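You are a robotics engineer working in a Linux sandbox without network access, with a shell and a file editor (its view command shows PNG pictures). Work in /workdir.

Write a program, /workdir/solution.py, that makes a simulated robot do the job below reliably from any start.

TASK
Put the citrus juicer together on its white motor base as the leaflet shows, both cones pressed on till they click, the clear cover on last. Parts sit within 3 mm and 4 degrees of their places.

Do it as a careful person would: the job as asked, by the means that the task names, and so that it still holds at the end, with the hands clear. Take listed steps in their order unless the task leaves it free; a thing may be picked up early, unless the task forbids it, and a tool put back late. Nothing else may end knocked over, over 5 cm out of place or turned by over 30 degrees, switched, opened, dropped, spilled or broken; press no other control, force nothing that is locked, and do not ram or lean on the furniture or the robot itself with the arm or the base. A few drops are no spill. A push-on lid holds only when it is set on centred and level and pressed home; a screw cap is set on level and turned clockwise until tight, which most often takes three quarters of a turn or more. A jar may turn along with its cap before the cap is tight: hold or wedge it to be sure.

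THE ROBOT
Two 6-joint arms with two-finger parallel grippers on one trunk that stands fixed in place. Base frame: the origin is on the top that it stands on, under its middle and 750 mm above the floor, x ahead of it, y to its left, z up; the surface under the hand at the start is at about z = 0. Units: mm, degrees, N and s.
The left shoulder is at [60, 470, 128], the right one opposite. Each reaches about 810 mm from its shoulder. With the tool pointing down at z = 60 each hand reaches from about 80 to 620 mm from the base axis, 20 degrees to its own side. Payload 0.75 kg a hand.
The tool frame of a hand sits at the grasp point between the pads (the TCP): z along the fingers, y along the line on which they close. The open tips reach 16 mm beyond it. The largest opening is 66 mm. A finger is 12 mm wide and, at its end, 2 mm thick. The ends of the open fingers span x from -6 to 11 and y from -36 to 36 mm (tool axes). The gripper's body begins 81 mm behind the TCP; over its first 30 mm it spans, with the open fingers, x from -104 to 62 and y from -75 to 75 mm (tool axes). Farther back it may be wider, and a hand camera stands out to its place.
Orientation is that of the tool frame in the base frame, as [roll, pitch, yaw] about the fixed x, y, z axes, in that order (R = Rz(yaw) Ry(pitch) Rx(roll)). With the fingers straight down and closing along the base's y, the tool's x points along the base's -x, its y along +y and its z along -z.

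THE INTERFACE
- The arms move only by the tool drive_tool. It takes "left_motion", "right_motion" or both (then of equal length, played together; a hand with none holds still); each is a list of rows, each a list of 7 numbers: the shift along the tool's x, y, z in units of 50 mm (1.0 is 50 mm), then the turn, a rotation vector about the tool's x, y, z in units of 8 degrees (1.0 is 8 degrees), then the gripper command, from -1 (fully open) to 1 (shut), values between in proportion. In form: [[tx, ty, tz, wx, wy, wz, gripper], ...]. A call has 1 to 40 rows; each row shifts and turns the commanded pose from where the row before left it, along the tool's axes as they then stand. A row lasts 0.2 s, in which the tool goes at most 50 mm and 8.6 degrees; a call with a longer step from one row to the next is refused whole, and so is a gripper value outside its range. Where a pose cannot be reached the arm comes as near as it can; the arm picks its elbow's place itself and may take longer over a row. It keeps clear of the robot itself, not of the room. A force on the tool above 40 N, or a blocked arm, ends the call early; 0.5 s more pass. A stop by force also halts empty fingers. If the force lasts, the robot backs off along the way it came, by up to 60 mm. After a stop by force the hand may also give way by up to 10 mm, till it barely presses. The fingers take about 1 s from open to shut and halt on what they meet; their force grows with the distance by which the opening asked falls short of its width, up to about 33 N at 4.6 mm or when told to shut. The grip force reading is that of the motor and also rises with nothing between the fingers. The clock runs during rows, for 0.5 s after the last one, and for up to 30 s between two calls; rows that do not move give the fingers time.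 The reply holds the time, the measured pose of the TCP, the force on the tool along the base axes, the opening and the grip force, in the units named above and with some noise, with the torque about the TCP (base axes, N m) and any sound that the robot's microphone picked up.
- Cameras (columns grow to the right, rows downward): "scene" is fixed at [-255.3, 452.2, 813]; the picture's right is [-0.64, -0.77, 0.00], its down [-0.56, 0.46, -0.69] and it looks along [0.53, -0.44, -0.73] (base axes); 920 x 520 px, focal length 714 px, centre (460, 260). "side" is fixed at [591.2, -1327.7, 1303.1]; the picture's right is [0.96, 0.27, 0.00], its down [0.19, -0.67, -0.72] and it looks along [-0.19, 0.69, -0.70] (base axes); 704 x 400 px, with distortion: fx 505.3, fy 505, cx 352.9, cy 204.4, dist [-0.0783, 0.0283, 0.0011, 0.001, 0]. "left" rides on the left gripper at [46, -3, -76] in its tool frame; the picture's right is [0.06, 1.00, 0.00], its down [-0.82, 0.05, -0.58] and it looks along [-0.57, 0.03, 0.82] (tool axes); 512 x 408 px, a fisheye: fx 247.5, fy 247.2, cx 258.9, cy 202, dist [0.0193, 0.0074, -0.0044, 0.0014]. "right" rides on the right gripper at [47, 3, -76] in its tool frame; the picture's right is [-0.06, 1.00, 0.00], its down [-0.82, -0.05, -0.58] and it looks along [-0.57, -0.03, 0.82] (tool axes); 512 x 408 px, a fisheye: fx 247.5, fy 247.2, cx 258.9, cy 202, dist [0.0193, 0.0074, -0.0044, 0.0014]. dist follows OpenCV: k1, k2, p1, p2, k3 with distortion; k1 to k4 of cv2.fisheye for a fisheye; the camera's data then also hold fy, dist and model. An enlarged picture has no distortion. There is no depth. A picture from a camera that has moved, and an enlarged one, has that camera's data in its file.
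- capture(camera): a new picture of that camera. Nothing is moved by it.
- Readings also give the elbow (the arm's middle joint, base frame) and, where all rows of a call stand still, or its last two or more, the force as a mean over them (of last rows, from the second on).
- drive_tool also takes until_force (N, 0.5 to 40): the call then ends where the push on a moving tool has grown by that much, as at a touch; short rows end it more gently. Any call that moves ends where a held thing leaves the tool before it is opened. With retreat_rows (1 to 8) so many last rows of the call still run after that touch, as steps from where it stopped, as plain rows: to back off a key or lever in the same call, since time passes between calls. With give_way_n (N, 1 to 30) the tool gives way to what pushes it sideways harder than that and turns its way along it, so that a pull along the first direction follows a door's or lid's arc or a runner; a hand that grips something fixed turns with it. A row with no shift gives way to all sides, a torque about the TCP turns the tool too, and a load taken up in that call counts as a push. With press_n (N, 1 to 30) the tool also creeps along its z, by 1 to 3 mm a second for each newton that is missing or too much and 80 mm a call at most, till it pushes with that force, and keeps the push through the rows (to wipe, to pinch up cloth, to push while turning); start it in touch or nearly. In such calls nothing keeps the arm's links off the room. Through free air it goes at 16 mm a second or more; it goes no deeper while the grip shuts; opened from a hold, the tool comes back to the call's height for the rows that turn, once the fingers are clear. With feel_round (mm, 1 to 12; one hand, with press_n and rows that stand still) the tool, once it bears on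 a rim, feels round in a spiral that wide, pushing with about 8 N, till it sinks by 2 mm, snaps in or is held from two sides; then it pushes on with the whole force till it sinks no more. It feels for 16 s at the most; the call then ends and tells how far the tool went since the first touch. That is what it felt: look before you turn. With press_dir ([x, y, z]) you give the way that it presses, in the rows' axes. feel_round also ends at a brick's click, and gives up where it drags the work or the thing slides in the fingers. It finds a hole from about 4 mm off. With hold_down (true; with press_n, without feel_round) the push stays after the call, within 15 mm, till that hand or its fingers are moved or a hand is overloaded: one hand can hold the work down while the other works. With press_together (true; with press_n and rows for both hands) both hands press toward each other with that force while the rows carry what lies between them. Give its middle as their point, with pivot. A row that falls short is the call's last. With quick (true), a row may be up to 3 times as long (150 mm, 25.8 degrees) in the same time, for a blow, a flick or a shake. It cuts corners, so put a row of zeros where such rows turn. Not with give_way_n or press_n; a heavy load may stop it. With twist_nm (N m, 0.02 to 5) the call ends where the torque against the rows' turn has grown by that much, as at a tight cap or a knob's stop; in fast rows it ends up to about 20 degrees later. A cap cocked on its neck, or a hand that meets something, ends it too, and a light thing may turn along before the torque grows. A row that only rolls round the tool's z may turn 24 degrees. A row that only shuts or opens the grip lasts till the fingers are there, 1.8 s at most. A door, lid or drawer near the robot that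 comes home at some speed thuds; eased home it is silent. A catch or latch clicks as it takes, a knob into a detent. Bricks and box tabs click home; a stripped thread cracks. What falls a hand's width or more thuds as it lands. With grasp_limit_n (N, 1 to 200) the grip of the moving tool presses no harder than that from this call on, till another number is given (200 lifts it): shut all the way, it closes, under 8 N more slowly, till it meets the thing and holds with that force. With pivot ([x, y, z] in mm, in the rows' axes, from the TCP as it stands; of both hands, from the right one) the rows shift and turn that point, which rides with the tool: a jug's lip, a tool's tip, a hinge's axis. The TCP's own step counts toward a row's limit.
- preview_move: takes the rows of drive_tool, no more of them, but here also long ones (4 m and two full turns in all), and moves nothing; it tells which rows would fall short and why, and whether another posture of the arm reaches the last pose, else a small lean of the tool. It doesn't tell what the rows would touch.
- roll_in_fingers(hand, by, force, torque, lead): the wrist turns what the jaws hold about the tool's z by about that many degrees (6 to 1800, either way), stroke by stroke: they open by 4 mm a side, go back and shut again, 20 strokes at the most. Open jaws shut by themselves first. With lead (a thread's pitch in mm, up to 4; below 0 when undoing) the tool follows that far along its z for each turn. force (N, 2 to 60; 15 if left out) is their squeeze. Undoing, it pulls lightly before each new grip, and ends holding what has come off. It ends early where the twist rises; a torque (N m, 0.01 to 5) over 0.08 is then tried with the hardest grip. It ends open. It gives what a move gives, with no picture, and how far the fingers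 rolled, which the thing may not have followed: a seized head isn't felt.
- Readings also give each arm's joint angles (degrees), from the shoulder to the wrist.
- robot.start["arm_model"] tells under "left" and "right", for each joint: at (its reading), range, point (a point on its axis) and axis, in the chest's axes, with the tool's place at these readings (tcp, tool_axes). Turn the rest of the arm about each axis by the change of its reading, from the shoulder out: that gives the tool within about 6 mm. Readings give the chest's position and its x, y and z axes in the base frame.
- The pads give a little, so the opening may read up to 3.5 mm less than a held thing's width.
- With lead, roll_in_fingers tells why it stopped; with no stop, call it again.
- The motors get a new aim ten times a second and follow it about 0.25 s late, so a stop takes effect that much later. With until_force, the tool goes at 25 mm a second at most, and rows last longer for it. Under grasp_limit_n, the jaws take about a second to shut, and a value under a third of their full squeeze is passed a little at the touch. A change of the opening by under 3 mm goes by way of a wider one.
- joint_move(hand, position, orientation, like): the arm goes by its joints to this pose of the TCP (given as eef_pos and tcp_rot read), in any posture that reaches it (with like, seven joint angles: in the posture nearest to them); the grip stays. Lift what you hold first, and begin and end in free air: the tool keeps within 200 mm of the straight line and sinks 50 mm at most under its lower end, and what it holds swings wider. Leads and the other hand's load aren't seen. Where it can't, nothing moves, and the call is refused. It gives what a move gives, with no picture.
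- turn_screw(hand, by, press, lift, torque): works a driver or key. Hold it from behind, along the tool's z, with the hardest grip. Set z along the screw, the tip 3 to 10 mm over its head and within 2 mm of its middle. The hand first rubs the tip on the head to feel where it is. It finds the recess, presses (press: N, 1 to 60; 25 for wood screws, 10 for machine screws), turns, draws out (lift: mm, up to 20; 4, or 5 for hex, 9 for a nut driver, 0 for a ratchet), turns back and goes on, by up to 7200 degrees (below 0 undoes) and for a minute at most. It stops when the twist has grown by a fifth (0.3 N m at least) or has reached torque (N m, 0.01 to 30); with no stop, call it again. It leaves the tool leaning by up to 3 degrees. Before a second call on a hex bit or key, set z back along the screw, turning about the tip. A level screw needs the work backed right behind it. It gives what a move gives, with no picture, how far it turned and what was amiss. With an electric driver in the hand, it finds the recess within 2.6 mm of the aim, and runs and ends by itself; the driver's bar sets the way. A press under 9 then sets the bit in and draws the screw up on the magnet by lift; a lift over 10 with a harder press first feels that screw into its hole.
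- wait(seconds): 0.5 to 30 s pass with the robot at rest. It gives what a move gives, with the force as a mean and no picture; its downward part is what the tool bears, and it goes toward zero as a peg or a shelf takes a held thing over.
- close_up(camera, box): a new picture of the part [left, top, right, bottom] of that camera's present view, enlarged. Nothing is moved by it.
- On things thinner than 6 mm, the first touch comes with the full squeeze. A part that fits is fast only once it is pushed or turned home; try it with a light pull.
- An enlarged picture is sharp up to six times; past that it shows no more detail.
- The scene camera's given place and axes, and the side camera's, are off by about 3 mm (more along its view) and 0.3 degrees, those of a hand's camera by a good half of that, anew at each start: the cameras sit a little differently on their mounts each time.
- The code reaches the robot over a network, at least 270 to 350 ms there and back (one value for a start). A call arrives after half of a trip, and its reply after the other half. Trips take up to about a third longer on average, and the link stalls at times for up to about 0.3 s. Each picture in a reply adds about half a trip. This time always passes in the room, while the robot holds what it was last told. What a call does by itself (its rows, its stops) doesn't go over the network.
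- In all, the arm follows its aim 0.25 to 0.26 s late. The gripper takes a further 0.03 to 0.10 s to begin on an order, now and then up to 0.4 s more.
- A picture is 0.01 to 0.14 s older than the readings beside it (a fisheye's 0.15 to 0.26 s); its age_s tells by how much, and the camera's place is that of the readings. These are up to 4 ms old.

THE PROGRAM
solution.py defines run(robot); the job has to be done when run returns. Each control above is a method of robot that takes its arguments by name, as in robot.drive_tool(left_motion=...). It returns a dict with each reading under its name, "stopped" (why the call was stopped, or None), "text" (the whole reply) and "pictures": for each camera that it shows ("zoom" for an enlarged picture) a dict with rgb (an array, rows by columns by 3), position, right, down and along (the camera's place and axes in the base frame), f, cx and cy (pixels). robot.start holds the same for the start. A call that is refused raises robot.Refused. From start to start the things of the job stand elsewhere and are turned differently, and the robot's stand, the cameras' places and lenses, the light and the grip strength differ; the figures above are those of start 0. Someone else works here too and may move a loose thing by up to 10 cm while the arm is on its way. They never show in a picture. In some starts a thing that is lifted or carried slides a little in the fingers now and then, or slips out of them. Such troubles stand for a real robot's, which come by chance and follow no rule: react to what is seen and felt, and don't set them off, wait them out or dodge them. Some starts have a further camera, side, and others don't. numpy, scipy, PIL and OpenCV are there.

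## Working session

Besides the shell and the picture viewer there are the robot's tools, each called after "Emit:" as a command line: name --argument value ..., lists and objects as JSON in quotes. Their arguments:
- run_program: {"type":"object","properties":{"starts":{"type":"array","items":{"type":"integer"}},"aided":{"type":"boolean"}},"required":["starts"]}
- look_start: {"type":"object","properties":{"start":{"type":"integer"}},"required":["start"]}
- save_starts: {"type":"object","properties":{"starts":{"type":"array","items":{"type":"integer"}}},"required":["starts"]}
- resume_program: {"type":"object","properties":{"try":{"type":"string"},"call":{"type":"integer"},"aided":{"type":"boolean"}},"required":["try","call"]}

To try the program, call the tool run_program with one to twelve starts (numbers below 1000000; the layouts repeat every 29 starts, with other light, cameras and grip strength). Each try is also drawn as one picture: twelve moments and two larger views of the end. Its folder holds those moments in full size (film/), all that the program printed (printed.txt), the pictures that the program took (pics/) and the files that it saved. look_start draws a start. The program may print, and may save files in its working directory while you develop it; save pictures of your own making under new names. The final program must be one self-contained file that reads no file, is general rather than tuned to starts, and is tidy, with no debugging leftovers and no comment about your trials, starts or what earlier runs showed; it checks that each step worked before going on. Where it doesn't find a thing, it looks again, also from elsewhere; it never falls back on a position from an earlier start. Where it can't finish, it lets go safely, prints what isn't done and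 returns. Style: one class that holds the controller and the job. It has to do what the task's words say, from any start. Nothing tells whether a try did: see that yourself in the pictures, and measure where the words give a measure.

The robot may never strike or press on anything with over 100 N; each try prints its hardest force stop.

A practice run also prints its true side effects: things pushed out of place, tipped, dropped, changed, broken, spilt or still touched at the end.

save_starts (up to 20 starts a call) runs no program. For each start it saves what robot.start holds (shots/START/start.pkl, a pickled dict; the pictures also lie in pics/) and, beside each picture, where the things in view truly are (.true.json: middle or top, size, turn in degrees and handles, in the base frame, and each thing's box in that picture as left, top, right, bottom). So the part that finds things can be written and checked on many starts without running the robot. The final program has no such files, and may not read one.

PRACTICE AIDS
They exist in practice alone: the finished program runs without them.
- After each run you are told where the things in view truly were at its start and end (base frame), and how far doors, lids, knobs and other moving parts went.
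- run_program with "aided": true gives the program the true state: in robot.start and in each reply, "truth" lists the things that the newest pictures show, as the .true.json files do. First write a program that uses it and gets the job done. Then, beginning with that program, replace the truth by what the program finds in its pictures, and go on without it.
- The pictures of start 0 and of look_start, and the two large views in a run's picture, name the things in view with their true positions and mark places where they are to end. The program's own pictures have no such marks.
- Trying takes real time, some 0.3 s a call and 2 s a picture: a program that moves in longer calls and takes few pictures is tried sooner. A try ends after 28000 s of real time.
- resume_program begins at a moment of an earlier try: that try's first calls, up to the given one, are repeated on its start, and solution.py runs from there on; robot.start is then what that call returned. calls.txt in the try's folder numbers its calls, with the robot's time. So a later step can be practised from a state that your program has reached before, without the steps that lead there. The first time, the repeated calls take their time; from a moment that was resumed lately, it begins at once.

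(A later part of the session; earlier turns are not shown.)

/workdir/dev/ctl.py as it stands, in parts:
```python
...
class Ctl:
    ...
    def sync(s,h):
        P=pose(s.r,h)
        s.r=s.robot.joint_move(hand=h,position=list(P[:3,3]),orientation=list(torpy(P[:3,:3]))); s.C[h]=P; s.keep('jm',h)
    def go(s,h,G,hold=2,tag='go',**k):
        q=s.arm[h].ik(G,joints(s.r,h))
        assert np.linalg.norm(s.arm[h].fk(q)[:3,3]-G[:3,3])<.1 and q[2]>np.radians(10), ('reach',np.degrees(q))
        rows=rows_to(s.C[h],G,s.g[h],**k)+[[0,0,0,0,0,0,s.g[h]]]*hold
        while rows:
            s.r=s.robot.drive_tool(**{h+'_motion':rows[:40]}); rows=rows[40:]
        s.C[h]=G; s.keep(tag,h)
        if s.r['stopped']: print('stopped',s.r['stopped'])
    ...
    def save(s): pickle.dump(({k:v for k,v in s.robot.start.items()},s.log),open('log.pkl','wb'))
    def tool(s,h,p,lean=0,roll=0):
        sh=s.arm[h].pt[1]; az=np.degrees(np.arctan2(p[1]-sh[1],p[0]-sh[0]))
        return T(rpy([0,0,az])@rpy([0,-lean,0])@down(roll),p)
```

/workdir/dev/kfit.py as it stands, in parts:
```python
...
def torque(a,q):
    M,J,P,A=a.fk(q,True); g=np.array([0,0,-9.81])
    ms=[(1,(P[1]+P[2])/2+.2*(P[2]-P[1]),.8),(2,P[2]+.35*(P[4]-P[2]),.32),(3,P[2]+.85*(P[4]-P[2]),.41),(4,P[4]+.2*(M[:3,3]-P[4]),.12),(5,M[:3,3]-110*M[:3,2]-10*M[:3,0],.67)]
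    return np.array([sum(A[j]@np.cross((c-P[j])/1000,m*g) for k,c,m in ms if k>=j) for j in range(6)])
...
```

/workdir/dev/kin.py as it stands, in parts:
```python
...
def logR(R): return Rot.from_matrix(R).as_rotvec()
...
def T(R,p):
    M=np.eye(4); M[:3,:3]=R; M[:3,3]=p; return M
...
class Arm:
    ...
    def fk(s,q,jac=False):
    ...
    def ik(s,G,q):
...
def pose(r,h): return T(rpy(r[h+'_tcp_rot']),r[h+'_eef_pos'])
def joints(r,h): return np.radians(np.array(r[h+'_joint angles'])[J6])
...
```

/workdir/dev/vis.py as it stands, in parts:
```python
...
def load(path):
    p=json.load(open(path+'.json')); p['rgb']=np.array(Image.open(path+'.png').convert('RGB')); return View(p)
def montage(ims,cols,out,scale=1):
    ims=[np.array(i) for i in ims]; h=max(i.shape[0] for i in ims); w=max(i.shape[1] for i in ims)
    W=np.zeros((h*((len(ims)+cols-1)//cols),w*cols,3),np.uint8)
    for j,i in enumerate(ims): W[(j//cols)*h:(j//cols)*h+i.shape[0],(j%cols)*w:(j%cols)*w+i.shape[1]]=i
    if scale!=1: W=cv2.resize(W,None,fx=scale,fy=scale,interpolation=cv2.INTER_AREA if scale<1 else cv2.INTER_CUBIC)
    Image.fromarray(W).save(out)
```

View /workdir/start0/pics/000_scene.png

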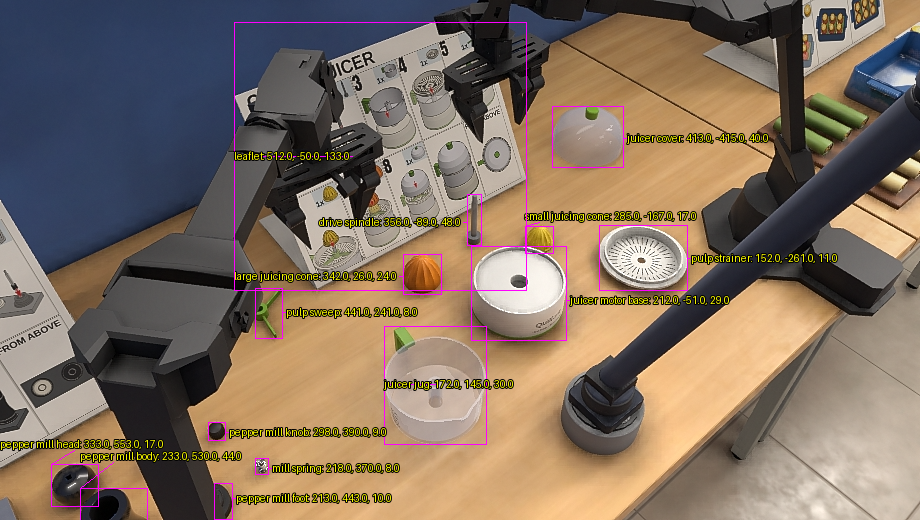

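```bash
cd /workdir; ls pics runs/003_start27/pics runs/004_start0/pics runs/006_start18/pics | head -100; cat shots/0/pics/000_scene.true.json | head -c 2500; cat runs/008_start18/calls.txt | head -10
```

```text
pics:
a.png
b.png
g_base.png
g_cover.png
g_jug.png
g_large.png
g_small.png
g_spindle.png
g_strainer.png
g_sweep.png
scenes_0.png
scenes_12.png
scenes_18.png
scenes_24.png
scenes_6.png

runs/003_start27/pics:
000_left.json
000_left.png
000_right.json
000_right.png
000_scene.json
000_scene.png
000_side.json
000_side.png
001_zoom.json
001_zoom.png
002_zoom.json
002_zoom.png
003_zoom.json
003_zoom.png
004_zoom.json
004_zoom.png
005_zoom.json
005_zoom.png
006_zoom.json
006_zoom.png
007_zoom.json
007_zoom.png
009_zoom.json
009_zoom.png
010_zoom.json
010_zoom.png
011_zoom.json
011_zoom.png
012_zoom.json
012_zoom.png
013_zoom.json
013_zoom.png

runs/004_start0/pics:
000_left.json
000_left.png
000_right.json
000_right.png
000_scene.json
000_scene.png
000_side.json
000_side.png
022_right.json
022_right.png
023_zoom.json
023_zoom.png
024_zoom.json
024_zoom.png

runs/006_start18/pics:
000_left.json
000_left.png
000_right.json
000_right.png
000_scene.json
000_scene.png
000_side.json
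000_side.png
008_right.json
008_right.png
010_zoom.json
010_zoom.png
012_right.json
012_right.png
013_zoom.json
013_zoom.png
018_right.json
018_right.png
019_zoom.json
019_zoom.png
021_right.json
021_right.png
022_zoom.json
022_zoom.png
027_left.json
027_left.png
028_zoom.json
028_zoom.png
031_left.json
031_left.png
032_zoom.json
032_zoom.png
{"time_s": 0.0, "things": [{"name": "juicer motor base", "centre": [212.0, -51.0, 29.0], "size": [136.0, 136.0, 58.0], "yaw": -91.0, "tilt": 0, "foot_top_z": [0.0, 58.0], "box": [471, 246, 566, 340]}, {"name": "drive spindle", "centre": [356.0, -89.0, 48.0], "size": [23.0, 23.0, 97.0], "yaw": 125.0, "tilt": 0, "foot_top_z": [0.0, 97.0], "box": [467, 194, 481, 245]}, {"name": "juicer jug", "centre": [172.0, 145.0, 30.0], "size": [161.0, 129.0, 60.0], "yaw": 172.0, "tilt": 0, "foot_top_z": [0.0, 60.0], "box": [384, 326, 486, 444]}, {"name": "pulp strainer", "centre": [152.0, -261.0, 11.0], "size": [135.0, 135.0, 22.0], "yaw": 89.0, "tilt": 0, "foot_top_z": [0.0, 22.0], "box": [599, 225, 687, 290]}, {"name": "pulp sweep", "centre": [441.0, 241.0, 8.0], "size": [78.0, 90.0, 15.0], "yaw": -65.0, "tilt": 0, "foot_top_z": [0.0, 15.0], "box": [255, 288, 282, 338]}, {"name": "juicer cover", "centre": [413.0, -415.0, 40.0], "size": [130.0, 130.0, 80.0], "yaw": 104.0, "tilt": 0, "foot_top_z": [0.0, 80.0], "box": [552, 106, 623, 167]}, {"name": "small juicing cone", "centre": [285.0, -167.0, 17.0], "size": [46.0, 44.0, 34.0], "yaw": -94.0, "tilt": 0, "foot_top_z": [0.0, 34.0], "box": [525, 226, 553, 253]}, {"name": "large juicing cone", "centre": [342.0, 26.0, 24.0], "size": [58.0, 58.0, 48.0], "yaw": 93.0, "tilt": 0, "foot_top_z": [0.0, 48.0], "box": [403, 254, 441, 294]}, {"name": "leaflet", "centre": [512.0, -50.0, 133.0], "size": [420.0, 193.0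, 265.0], "yaw": -92.0, "tilt": 0, "foot_top_z": [0.0, 265.0], "box": [234, 22, 526, 290]}, {"name": "pepper mill knob", "centre": [298.0, 390.0, 9.0], "size": [20.0, 20.0, 17.0], "yaw": 90.0, "tilt": 0, "foot_top_z": [0.0, 17.0], "box": [208, 422, 225, 440]}, {"name": "mill spring", "centre": [218.0, 370.0, 8.0], "size": [13.0, 13.0, 16.0], "yaw": 90.0, "tilt": 0, "foot_top_z": [0.0, 16.0], "box": [255, 458, 268, 474]}, {"name": "pepper mill foot", "centre": [213.0, 443.0, 10.0], "size": [52.0, 52.0, 19.0], "yaw": 90.0, "tilt": 0, "foot_top_z": [0.0, 19.0], "box": [214, 483, 232, 519]}, {"name": "pepper grinder ring", "centre": [313.0, 465.0, 7.0], "size": [37.0, 37.0, 14.0], "yaw": 90.0, "tilt": 0, "foot_top_z": [0.0, 14.0]}, {"name": "pepper mill body", "centre": [233.0, 530.0, 44.0], "size": [52.0, 52.0, 88.0], "yaw": 90.0, "tilt": 0, "foot_top_z": [0.0, 88.0], "box": [80, 488, 147, 520]}, {"name": "pepper mill head", "centre": [333.0, 553.0, 17.0], "size": [48.0, 48.0, 34.0], "yaw": -90.0, "tilt": 0, "foot_top_z": [0.0, 1 0.9 s joint_move
2 1.9 s joint_move
3 4.4 s drive_tool
4 8.0 s drive_tool
5 12.7 s drive_tool
6 13.0 s close_up
7 16.5 s drive_tool
8 16.8 s close_up
9 17.3 s capture
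10 21.5 s drive_tool
```

```bash
cd /workdir; python -c "
import sys; sys.path.insert(0,'dev')
from vis import *
import glob
fs=sorted(glob.glob('runs/003_start27/pics/*zoom.png'))
montage([Image.open(f).convert('RGB') for f in fs[:6]],2,'pics/a.png',0.9)
"
```

```text
(no output)
```

View /workdir/pics/a.png

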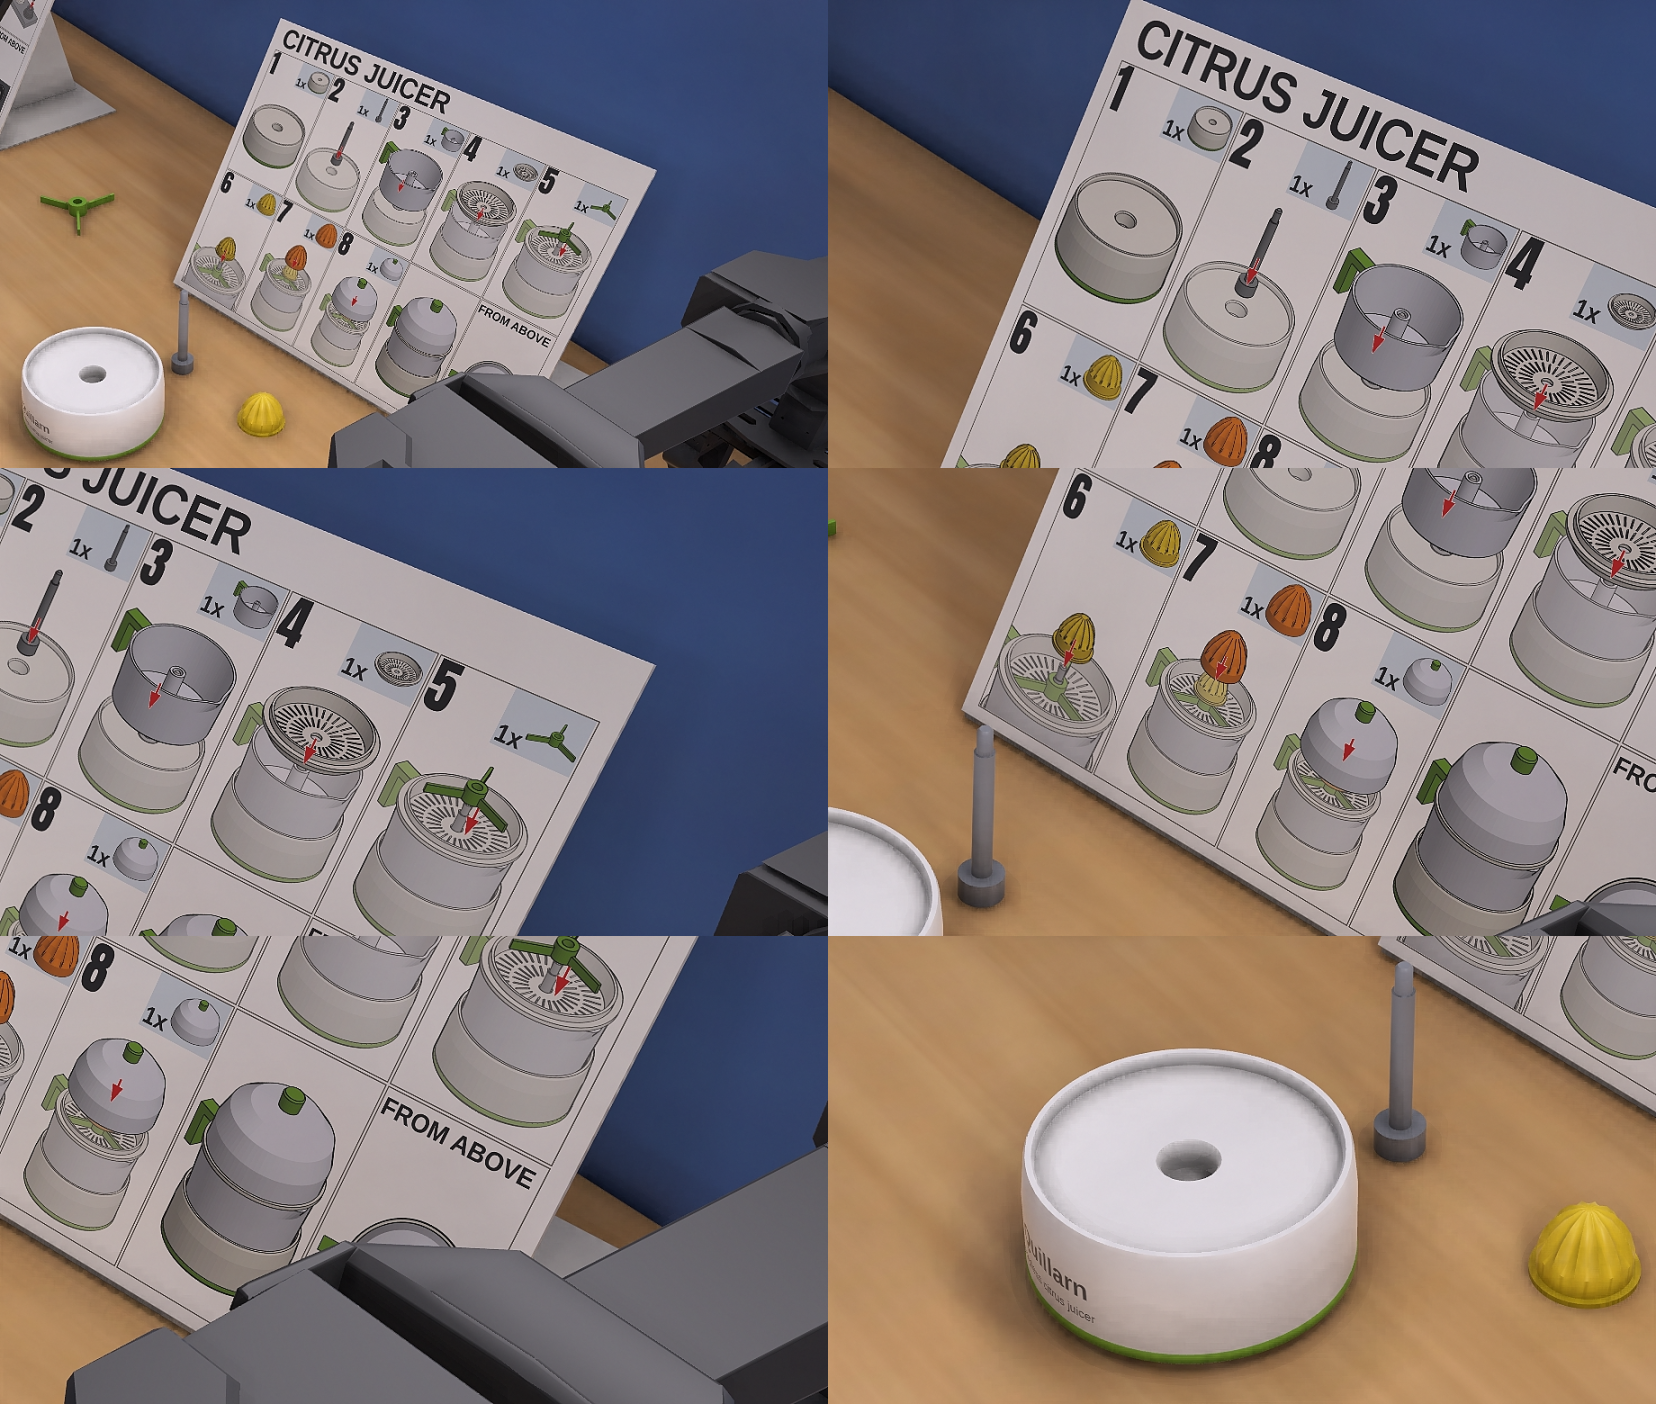

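```bash
cd /workdir; cat runs/009_start18/printed.txt | head -40; cat > solution.py <<'EOF'
import sys, pickle; sys.path.insert(0,'/workdir/dev')
from ctl import *
np.set_printoptions(precision=2,suppress=True,linewidth=200)
def run(robot):
    c=Ctl(robot); rng=np.random.default_rng(1)
    for h,sg in(('right',-1),('left',1)):
        a=c.arm[h]
        c.sync(h)
        for k,(p,l) in enumerate([([250,sg*20,200],25),([300,sg*200,130],15),([200,sg*60,150],20),([380,sg*330,130],5)]):
            c.go(h,c.tool(h,p,l),tag='far')
            q0=a.ik(c.C[h],joints(c.r,h))
            for i in range(8):
                d=np.radians(rng.choice([-1,1],6)*rng.uniform(1,2,6)*np.array([.7,1.2,1,1,1,1]))
                c.go(h,a.fk(q0+d),n=int(rng.choice([3,8])),step=99,hold=int(rng.choice([0,3])),tag='near')
            if k==1: c.sync(h)
        c.go(h,c.tool(h,[300,sg*330,230],5),tag='far')
    c.save()
EOF
```

```text
0 cmd [0. 0. 0. 0. 0. 0.] q [-0.12  2.09  0.24 -0.19 -0.06  0.42] c-q [ 0.12 -2.09 -0.24  0.19  0.06 -0.42] [2.8, 6.1, 0.9] 5.6
0.3 cmd [0.15 0.48 0.3  0.18 0.18 0.18] q [0.04 2.07 0.59 0.09 0.2  0.15] c-q [ 0.11 -1.59 -0.29  0.09 -0.02  0.03] [0.8, 2.7, -0.6] 6.8
0.6 cmd [0.3  0.96 0.6  0.36 0.36 0.36] q [0.12 2.06 0.79 0.28 0.21 0.26] c-q [ 0.18 -1.1  -0.19  0.08  0.15  0.1 ] [1.9, 4.1, 1.6] 7.9
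0.9 cmd [0.45 1.44 0.9  0.54 0.54 0.54] q [0.33 2.04 1.08 0.4  0.22 0.44] c-q [ 0.12 -0.6  -0.18  0.14  0.32  0.1 ] [1.2, 2.1, 1.3] 8.9
1.2 cmd [0.6  1.92 1.2  0.72 0.72 0.72] q [0.38 2.06 1.34 0.61 0.36 0.44] c-q [ 0.22 -0.14 -0.14  0.11  0.36  0.28] [1.0, 0.9, 2.6] 9.9
1.4 cmd [0.7  2.24 1.4  0.84 0.84 0.84] q [0.5  2.2  1.56 0.82 0.48 0.56] c-q [ 0.2   0.04 -0.16  0.02  0.36  0.28] [0.9, 0.2, 1.0] 11.0
1.5 cmd [0.75 2.4  1.5  0.9  0.9  0.9 ] q [0.49 2.5  1.6  1.02 0.68 0.57] c-q [ 0.26 -0.1  -0.1  -0.12  0.22  0.33] [0.9, -0.1, 1.8] 12.0
1.6 cmd [0.8  2.56 1.6  0.96 0.96 0.96] q [0.64 2.57 1.67 0.99 0.76 0.75] c-q [ 0.16 -0.01 -0.07 -0.03  0.2   0.21] [0.8, 1.8, 1.3] 13.0
1.7 cmd [0.85 2.72 1.7  1.02 1.02 1.02] q [0.64 2.93 1.7  1.   1.22 0.75] c-q [ 0.21 -0.21 -0.    0.02 -0.2   0.27] [-0.6, -2.3, 0.5] 14.1
1.8 cmd [0.9  2.88 1.8  1.08 1.08 1.08] q [0.65 2.94 1.73 1.   1.22 0.76] c-q [ 0.25 -0.06  0.07  0.08 -0.14  0.32] [1.2, -0.3, 1.4] 15.1
1.8 cmd [0.9  2.88 1.8  1.08 1.08 1.08] q [0.64 3.01 1.77 1.   1.17 0.75] c-q [ 0.26 -0.13  0.03  0.08 -0.09  0.33] [1.1, 0.4, 1.2] 16.1
1.8 cmd [0.9  2.88 1.8  1.08 1.08 1.08] q [0.66 3.02 1.8  1.   1.16 0.76] c-q [ 0.24 -0.14  0.    0.08 -0.08  0.32] [0.6, 0.7, 0.6] 17.1
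1.5 cmd [0.75 2.4  1.5  0.9  0.9  0.9 ] q [0.65 3.06 1.77 1.   1.14 0.76] c-q [ 0.1  -0.66 -0.27 -0.1  -0.24  0.14] [-0.6, -0.7, 1.0] 18.1
1.2 cmd [0.6  1.92 1.2  0.72 0.72 0.72] q [0.68 3.02 1.78 0.71 1.06 0.77] c-q [-0.08 -1.1  -0.58  0.01 -0.34 -0.05] [-1.3, -3.3, -1.9] 19.1
0.9 cmd [0.45 1.44 0.9  0.54 0.54 0.54] q [0.55 3.04 1.61 0.6  0.89 0.63] c-q [-0.1  -1.6  -0.71 -0.06 -0.35 -0.09] [-0.2, -0.6, -2.2] 20.2
0.7 cmd [0.35 1.12 0.7  0.42 0.42 0.42] q [0.54 3.02 1.35 0.31 0.76 0.56] c-q [-0.19 -1.9  -0.65  0.11 -0.34 -0.14] [-1.5, -1.2, -2.8] 21.2
0.6 cmd [0.3  0.96 0.6  0.36 0.36 0.36] q [0.54 3.01 1.09 0.3  0.74 0.56] c-q [-0.24 -2.05 -0.49  0.06 -0.38 -0.2 ] [-0.7, -1.8, -2.4] 22.2
0.5 cmd [0.25 0.8  0.5  0.3  0.3  0.3 ] q [0.52 2.98 0.93 0.26 0.75 0.56] c-q [-0.27 -2.18 -0.43  0.04 -0.45 -0.26] [-1.2, -1.5, -2.6] 23.2
0.4 cmd [0.2  0.64 0.4  0.24 0.24 0.24] q [0.42 2.76 0.87 0.21 0.37 0.36] c-q [-0.22 -2.12 -0.47  0.03 -0.13 -0.12] [1.2, 3.1, -0.6] 24.2
0.3 cmd [0.15 0.48 0.3  0.18 0.18 0.18] q [0.22 2.74 0.88 0.22 0.36 0.16] c-q [-0.07 -2.26 -0.58 -0.04 -0.18  0.02] [0.9, 0.5, -2.7] 25.3
0.2 cmd [0.1  0.32 0.2  0.12 0.12 0.12] q [ 0.19  2.58  0.8  -0.09  0.47  0.16] c-q [-0.09 -2.26 -0.6   0.21 -0.35 -0.04] [1.0, 0.2, -1.7] 26.3
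0 cmd [0. 0. 0. 0. 0. 0.] q [ 0.19  2.42  0.53 -0.09  0.43  0.06] c-q [-0.19 -2.42 -0.53  0.09 -0.43 -0.06] [-0.1, -1.4, -2.7] 27.3
-1 cmd [-0.5 -1.6 -1.  -0.6 -0.6 -0.6] q [-0.19  0.64 -0.31 -0.68 -0.01 -0.23] c-q [-0.31 -2.24 -0.69  0.08 -0.59 -0.37] [-0.2, 1.1, -2.8] 28.3
-1 cmd [-0.5 -1.6 -1.  -0.6 -0.6 -0.6] q [-0.26  0.58 -0.47 -0.68  0.   -0.32] c-q [-0.24 -2.18 -0.53  0.08 -0.6  -0.28] [0.1, -0.5, -3.0] 29.3
-1 cmd [-0.5 -1.6 -1.  -0.6 -0.6 -0.6] q [-0.31  0.58 -0.54 -0.68 -0.04 -0.34] c-q [-0.19 -2.18 -0.46  0.08 -0.56 -0.26] [0.4, 1.6, -2.7] 30.4
1 cmd [0.5 1.6 1.  0.6 0.6 0.6] q [0.51 1.66 0.59 0.11 0.57 0.93] c-q [-0.01 -0.06  0.41  0.49  0.03 -0.33] [0.1, 1.0, 1.1] 31.4
1 cmd [0.5 1.6 1.  0.6 0.6 0.6] q [0.51 1.73 0.71 0.13 0.57 0.97] c-q [-0.01 -0.13  0.29  0.47  0.03 -0.37] [0.1, 0.4, 0.7] 32.4
1 cmd [0.5 1.6 1.  0.6 0.6 0.6] q [0.51 1.78 0.72 0.18 0.6  0.92] c-q [-0.01 -0.18  0.28  0.42 -0.   -0.32] [0.9, -0.5, 1.6] 33.4
2 cmd [1.  3.2 2.  1.2 1.2 1.2] q [0.76 3.51 1.3  1.18 1.37 1.14] c-q [ 0.24 -0.31  0.7   0.02 -0.17  0.06] [-0.2, -0.4, 0.7] 34.4
2 cmd [1.  3.2 2.  1.2 1.2 1.2] q [0.78 3.53 1.48 1.22 1.35 1.14] c-q [ 0.22 -0.33  0.52 -0.02 -0.15  0.06] [0.2, 0.7, 1.2] 35.4
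4 cmd [2.  6.4 4.  2.4 2.4 2.4] q [1.92 6.56 3.85 2.33 2.07 2.26] c-q [ 0.08 -0.16  0.15  0.07  0.33  0.14] [1.1, 0.0, 0.6] 36.6
4 cmd [2.  6.4 4.  2.4 2.4 2.4] q [2.03 6.62 3.9  2.3  2.17 2.47] c-q [-0.03 -0.22  0.1   0.1   0.23 -0.07] [2.1, 0.7, 0.9] 37.6
Traceback (most recent call last):
  File "solution.py", line 13, in run
    c.go(h,a.fk(q0+s*sc),n=1,hold=0)
    ~~~~^^^^^^^^^^^^^^^^^^^^^^^^^^^^
```

Emit:
run_program --starts '[18,5,7]'

```text
start 18: the program ran to its end; ended at 169 s after 78 calls; force stops 0; side effects: none; picture: runs/010_start18/film.png
truly, at the start (base frame, mm): juicer motor base middle [241.0, -1.0, 29.0], turned -3.0 degrees; drive spindle middle [354.0, -28.0, 48.0], turned 88.0 degrees; juicer jug middle [270.0, 165.0, 30.0], turned -179.0 degrees; pulp strainer middle [223.0, -197.0, 11.0], turned 100.0 degrees; pulp sweep middle [320.0, 328.0, 8.0], turned 94.0 degrees; juicer cover middle [266.0, -393.0, 40.0], turned 52.0 degrees; small juicing cone middle [371.0, -127.0, 17.0], turned 68.0 degrees; large juicing cone middle [406.0, 108.0, 24.0], turned 90.0 degrees; leaflet middle [580.0, 20.0, 133.0], turned -99.0 degrees; mill spring middle [268.0, 420.0, 8.0], turned 90.0 degrees; pepper mill knob middle [348.0, 440.0, 9.0], turned 90.0 degrees; pepper mill foot middle [263.0, 493.0, 10.0], turned 90.0 degrees; pepper grinder ring middle [363.0, 515.0, 7.0], turned 90.0 degrees; pepper mill body middle [283.0, 580.0, 44.0], turned 90.0 degrees; pepper mill head middle [383.0, 603.0, 17.0], turned -90.0 degrees
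truly, at the end (base frame, mm): juicer motor base middle [241.0, -1.0, 29.0], turned -3.0 degrees; drive spindle middle [354.0, -28.0, 48.0], turned 88.0 degrees; juicer jug middle [348.0, 213.0, 30.0], turned 177.0 degrees; pulp strainer middle [223.0, -197.0, 11.0], turned 100.0 degrees; pulp sweep middle [320.0, 328.0, 8.0], turned 94.0 degrees; juicer cover middle [266.0, -393.0, 40.0], turned 52.0 degrees; small juicing cone middle [371.0, -127.0, 17.0], turned 68.0 degrees; large juicing cone middle [406.0, 108.0, 24.0], turned 90.0 degrees; mill spring middle [268.0, 420.0, 8.0], turned 90.0 degrees; pepper mill knob middle [348.0, 440.0, 9.0], turned 90.0 degrees; pepper mill foot middle [263.0, 493.0, 10.0], turned 90.0 degrees; pepper grinder ring middle [363.0, 515.0, 7.0], turned 90.0 degrees; pepper mill body middle [283.0, 580.0, 44.0], turned 90.0 degrees; pepper mill head middle [383.0, 603.0, 17.0], turned -90.0 degrees; spinach cannelloni middle [212.0, -672.0, 22.0], turned -91.0 degrees; pepper grinder shaft middle [398.0, 695.0, 69.0], turned -90.0 degrees

start 5: the program ran to its end; ended at 174 s after 78 calls; force stops 0; side effects: none; picture: runs/010_start5/film.png
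truly, at the start (base frame, mm): juicer motor base middle [199.0, -58.0, 29.0], turned -88.0 degrees; drive spindle middle [305.0, -62.0, 48.0], turned 78.0 degrees; juicer jug middle [240.0, 108.0, 30.0], turned 175.0 degrees; pulp strainer middle [232.0, -216.0, 11.0], turned 88.0 degrees; pulp sweep middle [146.0, 277.0, 8.0], turned 106.0 degrees; juicer cover middle [335.0, -416.0, 40.0], turned 110.0 degrees; small juicing cone middle [367.0, -64.0, 17.0], turned -71.0 degrees; large juicing cone middle [366.0, 21.0, 24.0], turned 76.0 degrees; leaflet middle [553.0, 10.0, 133.0], turned -101.0 degrees; pepper mill knob middle [298.0, 390.0, 9.0], turned 90.0 degrees; mill spring middle [218.0, 370.0, 8.0], turned 90.0 degrees; pepper grinder ring middle [313.0, 465.0, 7.0], turned 90.0 degrees; pepper mill foot middle [213.0, 443.0, 10.0], turned 90.0 degrees; pepper mill body middle [233.0, 530.0, 44.0], turned 90.0 degrees; pepper mill head middle [333.0, 553.0, 17.0], turned -90.0 degrees
truly, at the end (base frame, mm): juicer motor base middle [199.0, -58.0, 29.0], turned -88.0 degrees; drive spindle middle [305.0, -62.0, 48.0], turned 78.0 degrees; juicer jug middle [240.0, 108.0, 30.0], turned 175.0 degrees; pulp strainer middle [232.0, -216.0, 11.0], turned 88.0 degrees; pulp sweep middle [146.0, 277.0, 8.0], turned 106.0 degrees; juicer cover middle [335.0, -416.0, 40.0], turned 110.0 degrees; small juicing cone middle [367.0, -64.0, 17.0], turned -71.0 degrees; large juicing cone middle [366.0, 21.0, 24.0], turned 76.0 degrees; pepper mill knob middle [298.0, 390.0, 9.0], turned 90.0 degrees; mill spring middle [218.0, 370.0, 8.0], turned 90.0 degrees; pepper grinder ring middle [313.0, 465.0, 7.0], turned 90.0 degrees; pepper mill foot middle [213.0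, 443.0, 10.0], turned 90.0 degrees; pepper mill body middle [233.0, 530.0, 44.0], turned 90.0 degrees; pepper mill head middle [333.0, 553.0, 17.0], turned -90.0 degrees; pepper grinder shaft middle [348.0, 645.0, 69.0], turned -90.0 degrees; shaft holder middle [348.0, 675.0, 6.0], turned -90.0 degrees

start 7: the program ran to its end; ended at 172 s after 78 calls; force stops 0; side effects: none; picture: runs/010_start7/film.png
truly, at the start (base frame, mm): juicer motor base middle [215.0, -59.0, 29.0], turned -93.0 degrees; drive spindle middle [373.0, -123.0, 48.0], turned 85.0 degrees; juicer jug middle [232.0, 117.0, 30.0], turned 163.0 degrees; pulp strainer middle [104.0, -301.0, 11.0], turned 138.0 degrees; pulp sweep middle [245.0, 284.0, 8.0], turned -19.0 degrees; juicer cover middle [437.0, -402.0, 40.0], turned -147.0 degrees; small juicing cone middle [332.0, -211.0, 17.0], turned 37.0 degrees; large juicing cone middle [356.0, 28.0, 24.0], turned 89.0 degrees; leaflet middle [532.0, -21.0, 133.0], turned -85.0 degrees; pepper mill knob middle [298.0, 390.0, 9.0], turned 90.0 degrees; mill spring middle [218.0, 370.0, 8.0], turned 90.0 degrees; pepper mill foot middle [213.0, 443.0, 10.0], turned 90.0 degrees; pepper grinder ring middle [313.0, 465.0, 7.0], turned 90.0 degrees; pepper mill body middle [233.0, 530.0, 44.0], turned 90.0 degrees
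truly, at the end (base frame, mm): juicer motor base middle [215.0, -59.0, 29.0], turned -93.0 degrees; drive spindle middle [373.0, -123.0, 48.0], turned 85.0 degrees; juicer jug middle [232.0, 117.0, 30.0], turned 163.0 degrees; pulp strainer middle [104.0, -301.0, 11.0], turned 138.0 degrees; pulp sweep middle [245.0, 284.0, 8.0], turned -19.0 degrees; juicer cover middle [437.0, -402.0, 40.0], turned -147.0 degrees; small juicing cone middle [332.0, -211.0, 17.0], turned 37.0 degrees; large juicing cone middle [356.0, 28.0, 24.0], turned 89.0 degrees; pepper mill knob middle [298.0, 390.0, 9.0], turned 90.0 degrees; mill spring middle [218.0, 370.0, 8.0], turned 90.0 degrees; pepper grinder ring middle [313.0, 465.0, 7.0], turned 90.0 degrees; pepper mill foot middle [213.0, 443.0, 10.0], turned 90.0 degrees; pepper mill body middle [233.0, 530.0, 44.0], turned 90.0 degrees; pepper mill head middle [333.0, 553.0, 17.0], turned -90.0 degrees; pepper grinder shaft middle [348.0, 645.0, 69.0], turned -90.0 degrees; leaflet middle [532.0, -21.0, 133.0], turned -85.0 degrees
```

```bash
cd /workdir; cat > dev/fr2.py <<'EOF'
import sys,pickle,glob; sys.path.insert(0,'/workdir/dev')
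from kin import *
from kfit import torque
np.set_printoptions(precision=2,suppress=True,linewidth=220)
def rd(a,r,h):
    q=joints(r,h); M,J,_,_=a.fk(q,True); P=pose(r,h); e=np.r_[P[:3,3]-M[:3,3],logR(P[:3,:3]@M[:3,:3].T)]
    W=np.r_[[1/.08]*3,[1/np.radians(.05)]*3]; A=np.vstack([J*W[:,None],np.eye(6)/np.radians(.04)]); return q+np.linalg.lstsq(A,np.r_[e*W,np.zeros(6)],rcond=None)[0]
for d in sorted(glob.glob('runs/010_*')):
    st,log=pickle.load(open(d+'/log.pkl','rb'))
    for h in('right','left'):
        a=Arm(st,h); qp=joints(st,h); D=[]
        for tag,hh,C,r in log:
            if hh!=h: continue
            q=rd(a,r,h); c=a.ik(C,q); M,J,_,_=a.fk(q,True)
            F=np.r_[np.array(r.get(h+'_mean force',r[h+'_contact_force']))/1000,r[h+'_wrist_torque']]
            if '18' in d[-3:] and h=='right': print(tag,'dq',np.degrees(q-qp),'c-q',np.degrees(c-q),'tau',J.T@F, 'M' if h+'_mean force' in r else '', 'g',torque(a,q)[1:3])
            D.append((np.degrees(q-qp),np.degrees(c-q),torque(a,q),J.T@F)); qp=q
        dq,s,g,t=[np.array(x) for x in zip(*D)]
        print(d,h)
        for j in range(6):
            k=np.abs(dq[:,j])>.4
            A=np.c_[np.ones(len(k)),np.sign(dq[:,j]),g[:,j]]; x=np.linalg.lstsq(A[k],s[k,j],rcond=1e-3)[0]
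            A2=np.c_[np.ones(len(k)),t[:,j],g[:,j]]; x2=np.linalg.lstsq(A2,s[:,j],rcond=1e-3)[0]
            print('  j',j,x,'rms %.2f'%np.std(A[k]@x-s[k,j]),' from torque',x2,'rms %.2f'%np.std(A2@x2-s[:,j]))
EOF
python dev/fr2.py; python - <<'EOF'
import pickle
st,log=pickle.load(open('/workdir/runs/010_start18/log.pkl','rb'))
print(log[5][3]['text'])
EOF
```

```text
jm dq [ 0.02  0.25  0.02  0.1   0.03 -0.  ] c-q [ 0.04 -0.24 -0.14 -0.13  0.1  -0.  ] tau [-0.22 -0.63 -0.43 -0.09 -0.09 -0.01]  g [8.17 3.51]
far dq [ 11.98 -25.84  53.57  -0.48 -51.23 -54.88] c-q [ 0.03 -2.26 -0.08  0.39 -0.21 -0.26] tau [-0.08 -0.28 -2.01 -0.08 -1.22 -0.05] M g [6.33 3.94]
near dq [-1.04 -0.03  1.43  1.89 -1.5  -1.6 ] c-q [-0.29 -0.65 -0.09  0.32 -0.12 -0.21] tau [ 0.   -1.17 -1.25  0.   -0.35 -0.02]  g [6.31 3.93]
near dq [ 1.98  0.03  0.19 -0.09  2.21 -0.2 ] c-q [ 0.35 -0.69 -0.26 -0.28  0.48  0.34] tau [-0.04 -0.52 -0.69 -0.02 -0.38  0.01]  g [6.29 3.9 ]
near dq [-2.21  0.22 -2.33 -2.6  -2.04  0.19] c-q [-0.08 -0.12 -1.1  -0.35 -0.16  0.19] tau [0.17 0.45 1.87 0.11 1.25 0.01] M g [6.38 3.96]
near dq [-0.02  0.04 -0.53  0.01 -0.08  2.8 ] c-q [ 0.08 -0.58 -0.77  0.15 -0.33  0.01] tau [-0.13  0.3   1.61 -0.05  1.04 -0.01]  g [6.39 3.97]
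near dq [ 0.17  0.01  2.78  2.78 -0.48 -0.7 ] c-q [ 0.28 -0.32 -0.12 -0.08 -0.08  0.4 ] tau [-0.12 -0.93 -1.18 -0.05 -0.4  -0.04] M g [6.34 3.92]
near dq [ 0.03  0.02  0.04  0.01  3.26 -2.41] c-q [-0.13 -1.12 -0.59  0.25  0.27 -0.22] tau [ 0.19  0.06  0.64  0.07  0.34 -0.03]  g [6.31 3.89]
near dq [ 2.1  -2.46 -0.06 -2.7   0.28  3.11] c-q [ 0.23 -2.29 -0.33 -0.12 -0.23  0.35] tau [-0.34  0.56 -0.59 -0.11 -0.6   0.02] M g [6.11 3.94]
near dq [-0.01 -0.07 -1.9  -0.63 -3.06  0.28] c-q [ 0.03 -1.93 -0.74  0.05 -0.73  0.09] tau [-0.25  1.22  1.18 -0.03  0.48  0.  ] M g [6.17 4.  ]
far dq [-19.39 -12.7   29.38   1.52  -3.21  -1.7 ] c-q [-0.31 -1.94  0.44  0.21 -0.51 -0.04] tau [ 0.28 -0.12 -1.67  0.04 -0.97 -0.06] M g [4.42 3.6 ]
near dq [-1.    0.22  0.08 -1.59  0.43  0.91] c-q [-0.16  0.04 -0.71 -0.03  0.22  0.43] tau [0.33 0.01 1.37 0.19 0.72 0.01]  g [4.43 3.58]
near dq [-0.06  0.26  1.47  0.81  0.77 -2.5 ] c-q [ 0.04 -0.9   0.31 -0.11 -0.07  0.18] tau [ 0.13 -0.32 -0.87  0.01 -0.51 -0.02] M g [4.39 3.51]
near dq [ 1.45  0.02 -1.8  -0.27  0.04  2.72] c-q [ 0.44 -0.27 -0.65 -0.28 -0.55  0.83] tau [-0.15  0.51  1.62  0.02  0.81  0.04]  g [4.45 3.58]
near dq [-1.92 -2.52 -0.14  0.08 -0.01 -2.93] c-q [-0.01 -1.96 -0.3  -0.19 -0.32  0.1 ] tau [ 0.38  0.86  0.33  0.16 -0.13 -0.01]  g [4.27 3.67]
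near dq [ 0.14  1.9   0.01  1.87 -0.09  2.89] c-q [ 0.12 -0.08 -0.55  0.42 -0.45  0.16] tau [-0.21  0.53  1.63 -0.15  0.92 -0.02]  g [4.41 3.6 ]
near dq [ 1.92 -1.93  2.25  0.92 -3.06  0.03] c-q [ 0.4  -2.04  0.33 -0.01 -0.51  0.54] tau [-0.06 -0.14 -1.84 -0.03 -0.97 -0.02] M g [4.23 3.62]
near dq [-0.11 -0.18 -2.67 -2.67  3.46 -2.69] c-q [ 0.06 -1.51 -0.54 -0.23 -0.28  0.01] tau [-0.08  0.82  1.07 -0.06  0.23 -0.02]  g [4.27 3.68]
near dq [-1.94  1.76  0.02  0.04 -0.34  0.17] c-q [-0.08 -0.12 -0.51 -0.17 -0.32  0.14] tau [0.17 0.05 1.02 0.09 0.66 0.01] M g [4.4  3.63]
jm dq [ 0.01  0.05 -0.06 -0.09  0.03  0.02] c-q [-0.01 -0.05  0.05  0.08 -0.02 -0.04] tau [ 0.15 -0.53 -0.39 -0.02 -0.01 -0.05]  g [4.41 3.63]
far dq [ 23.79   7.76 -11.84   1.19  -1.73   1.38] c-q [ 0.19 -0.25 -0.61 -0.09 -0.32 -0.03] tau [-0.15  0.6   1.9  -0.1   1.14 -0.03] M g [5.38 3.78]
near dq [ 1.14 -0.02  0.45  1.33 -1.74  0.74] c-q [ 0.24 -2.06  0.24 -0.02 -0.52  0.43] tau [-0.16 -0.11 -1.65 -0.06 -0.92 -0.01] M g [5.39 3.78]
near dq [ 0.07  1.31  0.36 -2.29  2.75  1.1 ] c-q [-0.04  0.12  0.07 -0.15  0.17  0.1 ] tau [-0.38 -0.76 -0.74 -0.14 -0.25 -0.  ]  g [5.45 3.7 ]
near dq [ 0.2   0.16  0.08 -1.02  0.08 -3.92] c-q [ 0.13 -0.48 -0.21 -0.1  -0.15  0.19] tau [-0.07 -0.19 -0.04 -0.06 -0.04 -0.01] M g [5.45 3.69]
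near dq [-2.13 -0.01  0.07  2.84 -2.4   0.9 ] c-q [-0.31 -0.46 -0.14  0.43 -0.49  0.01] tau [ 0.31  0.16  0.04  0.05  0.09 -0.03]  g [5.48 3.72]
near dq [-0.2   0.82 -2.75 -2.33  2.43  2.67] c-q [ 0.01 -0.28 -0.56 -0.21 -0.16  0.25] tau [0.23 0.37 1.78 0.13 0.95 0.  ]  g [5.6  3.75]
near dq [ 2.42 -2.52  3.18  2.3  -2.71  0.22] c-q [-0.05 -1.83 -0.4   0.12  0.08 -0.07] tau [-0.1   0.02 -1.53 -0.08 -1.03 -0.03] M g [5.34 3.76]
near dq [-0.06 -0.04 -2.68  0.39  1.98 -2.41] c-q [-0.17 -1.32 -1.05 -0.03  0.42 -0.38] tau [-0.32  1.07  1.35 -0.14  0.4   0.  ]  g [5.4  3.82]
near dq [ 0.05 -0.3   2.39  0.13 -2.37 -1.07] c-q [ 0.09 -2.    0.07  0.24 -0.19 -0.21] tau [-0.01 -0.28 -2.1   0.04 -1.13  0.05]  g [5.33 3.78]
far dq [-48.86  -5.41   7.81  -1.2   13.31   1.19] c-q [ 0.05  0.33 -1.14 -0.23  0.38  0.54] tau [-0.    0.41  1.69  0.    0.76 -0.01] M g [4.53 3.56]
near dq [-0.86  0.08 -0.05 -1.49 -0.34 -1.01] c-q [-0.2  -1.27  0.18 -0.02 -0.38 -0.2 ] tau [ 0.06 -0.07 -0.68  0.06 -0.29  0.04] M g [4.54 3.57]
near dq [-0.2   1.75 -1.76  0.36 -0.19 -0.02] c-q [-0.06 -0.11 -0.71 -0.12 -0.17  0.35] tau [ 0.16  0.14  1.47  0.04  0.88 -0.05]  g [4.73 3.57]
near dq [ 0.22 -1.63  1.46  1.8  -0.63 -0.29] c-q [ 0.18 -2.06  0.27  0.19 -0.42  0.1 ] tau [-0.05 -0.18 -2.   -0.04 -1.14 -0.  ]  g [4.57 3.58]
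near dq [ 1.79 -0.01 -0.86 -2.27 -0.08  0.2 ] c-q [ 0.42 -1.56 -1.01 -0.55 -0.    0.53] tau [-0.02  1.15  1.3   0.05  0.35  0.02]  g [4.6  3.61]
near dq [ 0.13 -0.04  1.71 -0.15  3.36  2.8 ] c-q [ 0.11 -1.05  0.17 -0.27  0.18  0.52] tau [ 0.05 -0.26 -0.97  0.01 -0.63  0.  ] M g [4.5  3.52]
near dq [ 0.22 -0.03  0.19  0.32 -2.84 -2.52] c-q [ 0.13 -1.76  0.12 -0.15 -0.65  0.3 ] tau [ 0.15  0.2  -0.4   0.06 -0.25 -0.  ]  g [4.53 3.55]
near dq [ 0.02 -0.03 -2.76  2.88 -0.32  3.11] c-q [-0.22 -1.46 -0.64  0.28 -0.04  0.09] tau [ 0.08  1.3   1.56 -0.03  0.31 -0.03]  g [4.62 3.64]
near dq [-0.15 -0.01  2.59 -0.12  2.51 -0.61] c-q [-0.24 -1.42  0.28  0.09  0.5  -0.07] tau [-0.04 -0.32 -1.4   0.04 -0.87  0.05]  g [4.5  3.53]
far dq [  5.08 -14.55  -3.47  -1.44  17.72  -1.7 ] c-q [ 0.45 -1.9  -0.7  -0.12  0.4   0.57] tau [-0.11  0.72  0.78 -0.02 -0.15  0.03] M g [3.17 3.77]
runs/010_start18 right
  j 0 [0.06 0.21 0.  ] rms 0.15  from torque [ 0.04 -0.47  0.  ] rms 0.19
  j 1 [-0.17  0.84 -0.16] rms 0.58  from torque [-1.37 -0.29  0.07] rms 0.78
  j 2 [ 1.24  0.38 -0.43] rms 0.31  from torque [ 2.58 -0.28 -0.77] rms 0.18
  j 3 [ 0.01  0.1  -4.59] rms 0.20  from torque [-0.01 -0.5  -7.25] rms 0.20
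  j 4 [-0.14  0.29  0.31] rms 0.24  from torque [ 0.08  0.   -0.98] rms 0.31
  j 5 [  0.14   0.14 -56.7 ] rms 0.25  from torque [  0.17   2.24 -28.23] rms 0.26
runs/010_start18 left
  j 0 [-0.08  0.17  0.  ] rms 0.14  from torque [-0.05 -0.42  0.  ] rms 0.17
  j 1 [-0.1   0.83 -0.15] rms 0.33  from torque [-0.26 -0.52 -0.14] rms 0.71
  j 2 [-0.42  0.38  0.02] rms 0.21  from torque [ 1.77 -0.27 -0.56] rms 0.18
  j 3 [0.06 0.15 3.91] rms 0.16  from torque [ 0.06 -0.4  -0.81] rms 0.19
  j 4 [-0.17  0.23  0.23] rms 0.18  from torque [-0.17  0.05  0.08] rms 0.26
  j 5 [-0.1   0.12 55.7 ] rms 0.22  from torque [-0.09  1.41 57.24] rms 0.24
runs/010_start5 right
  j 0 [0.01 0.1  0.  ] rms 0.17  from torque [ 0.   -0.09  0.  ] rms 0.17
  j 1 [ 0.16  0.86 -0.21] rms 0.44  from torque [-1.05 -0.6   0.02] rms 0.72
  j 2 [ 0.15  0.35 -0.14] rms 0.23  from torque [ 0.78 -0.29 -0.3 ] rms 0.19
  j 3 [0.02 0.21 5.16] rms 0.18  from torque [ 0.03 -1.67 -3.79] rms 0.20
  j 4 [ 0.06  0.17 -0.38] rms 0.22  from torque [ 0.14 -0.   -0.94] rms 0.25
  j 5 [  0.02   0.09 -12.12] rms 0.26  from torque [  0.04  -0.34 -45.69] rms 0.29
runs/010_start5 left
  j 0 [0.04 0.07 0.  ] rms 0.15  from torque [ 0.03 -0.2   0.  ] rms 0.15
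  j 1 [ 0.09  0.9  -0.2 ] rms 0.46  from torque [-0.27 -0.55 -0.13] rms 0.79
  j 2 [ 2.63  0.31 -0.82] rms 0.35  from torque [ 3.18 -0.26 -0.95] rms 0.24
  j 3 [-0.06  0.22  7.04] rms 0.22  from torque [-0.07 -0.6  -1.56] rms 0.24
  j 4 [-0.28  0.17  0.76] rms 0.23  from torque [-0.21 -0.05  0.63] rms 0.26
  j 5 [  0.02   0.17 -16.26] rms 0.24  from torque [ 0.01 -0.83 -0.57] rms 0.29
runs/010_start7 right
  j 0 [0.07 0.27 0.  ] rms 0.14  from torque [ 0.08 -0.82  0.  ] rms 0.21
  j 1 [ 0.91  0.85 -0.37] rms 0.47  from torque [-0.94 -0.34 -0.01] rms 0.79
  j 2 [-0.88  0.46  0.13] rms 0.28  from torque [-0.46 -0.32  0.03] rms 0.21
  j 3 [-0.09  0.13  2.8 ] rms 0.19  from torque [-0.06 -0.74 -0.01] rms 0.21
  j 4 [-0.08  0.29  0.16] rms 0.23  from torque [ 0.21  0.08 -1.41] rms 0.31
  j 5 [0.19 0.21 3.07] rms 0.31  from torque [  0.19  -1.71 -12.58] rms 0.34
runs/010_start7 left
  j 0 [-0.04  0.22  0.  ] rms 0.18  from torque [-0.01 -0.32  0.  ] rms 0.22
  j 1 [-0.01  0.83 -0.16] rms 0.51  from torque [ 0.22 -0.64 -0.23] rms 0.77
  j 2 [-1.    0.35  0.14] rms 0.33  from torque [ 1.04 -0.28 -0.38] rms 0.25
  j 3 [-0.02  0.19  4.17] rms 0.21  from torque [-0.03  0.14 -2.82] rms 0.23
  j 4 [-0.02  0.23 -0.25] rms 0.17  from torque [ 0.01  0.05 -0.42] rms 0.24
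  j 5 [-0.04  0.17 12.19] rms 0.31  from torque [ 0.   -6.2  -8.88] rms 0.29
clock: 11.8
left_eef_pos: [341.6, 242.6, 233.1]
left_tcp_rot: [179.6, -0.4, -180.0]
left_contact_force: [-0.1, -0.7, -0.8]
left_wrist_torque: [0.04, 0.01, 0.0]
left_opening: 66.0
left_gripper_force: 0.0
left_joint angles: [38.9, 0.8, 0.0, 88.1, 0.0, 91.7, 38.9]
left_elbow: [110.3, 430.0, 426.4]
right_eef_pos: [268.1, -15.8, 187.8]
right_tcp_rot: [-179.4, 24.8, -115.1]
right_contact_force: [-1.9, -4.8, -1.2]
right_wrist_torque: [-0.01, -0.01, 0.0]
right_opening: 66.1
right_gripper_force: 0.0
right_joint angles: [65.8, 11.6, 0.0, 86.3, -1.2, 57.4, 1.4]
right_elbow: [110.0, -362.2, 410.1]
right joints allow a turn about the tool's z of: [170.0, -170.0]
chest position: [0.2, 0.0, 127.9]
chest axes: [[1.0, 0.0, 0.0], [0.0, 1.0, 0.0], [0.0, 0.0, 1.0]]
```

```bash
cd /workdir; cat > solution.py <<'EOF'
import sys, pickle; sys.path.insert(0,'/workdir/dev')
from ctl import *
np.set_printoptions(precision=2,suppress=True,linewidth=200)
def run(robot):
    c=Ctl(robot); h='right'; a=c.arm[h]
    c.sync(h)
    c.go(h,c.tool(h,[250,-60,200],15))
    q0=a.ik(c.C[h],joints(c.r,h)); sc=np.radians([1,1,1,1,1,1])
    for rep in range(2):
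        for s in np.r_[np.arange(0,5,.25)]:
            c.go(h,a.fk(q0+s*sc),n=1,hold=0,tag='up')
        c.go(h,a.fk(q0-2*sc),n=5,hold=0,tag='back')
    for n in (1,3,8,16):
      for rep in range(4):
        c.go(h,a.fk(q0+2*sc),n=n,step=99,hold=0,tag='p%d'%n)
        c.go(h,a.fk(q0-1*sc),n=n,step=99,hold=0,tag='m%d'%n)
    c.save()
EOF
cat > dev/fr3.py <<'EOF'
import sys,pickle,glob; sys.path.insert(0,'/workdir/dev')
from kin import *
np.set_printoptions(precision=2,suppress=True,linewidth=220)
def rd(a,r,h):
    q=joints(r,h); M,J,_,_=a.fk(q,True); P=pose(r,h); e=np.r_[P[:3,3]-M[:3,3],logR(P[:3,:3]@M[:3,:3].T)]
    W=np.r_[[1/.08]*3,[1/np.radians(.05)]*3]; A=np.vstack([J*W[:,None],np.eye(6)/np.radians(.04)]); return q+np.linalg.lstsq(A,np.r_[e*W,np.zeros(6)],rcond=None)[0]
st,log=pickle.load(open(sys.argv[1]+'/log.pkl','rb')); h='right'; a=Arm(st,h); L=[]
for tag,hh,C,r in log:
    q=rd(a,r,h); c=a.ik(C,q); L.append((tag,np.degrees(c-q),np.degrees(c-joints(r,h))))
up=[l for l in L if l[0]=='up']
for i in range(20): print(i,up[i][1],up[i+20][1],up[i+20][2])
for t in 'p1 m1 p3 m3 p8 m8 p16 m16'.split():
    print(t,*[l[1] for l in L if l[0]==t])
EOF
```

```text
(no output)
```

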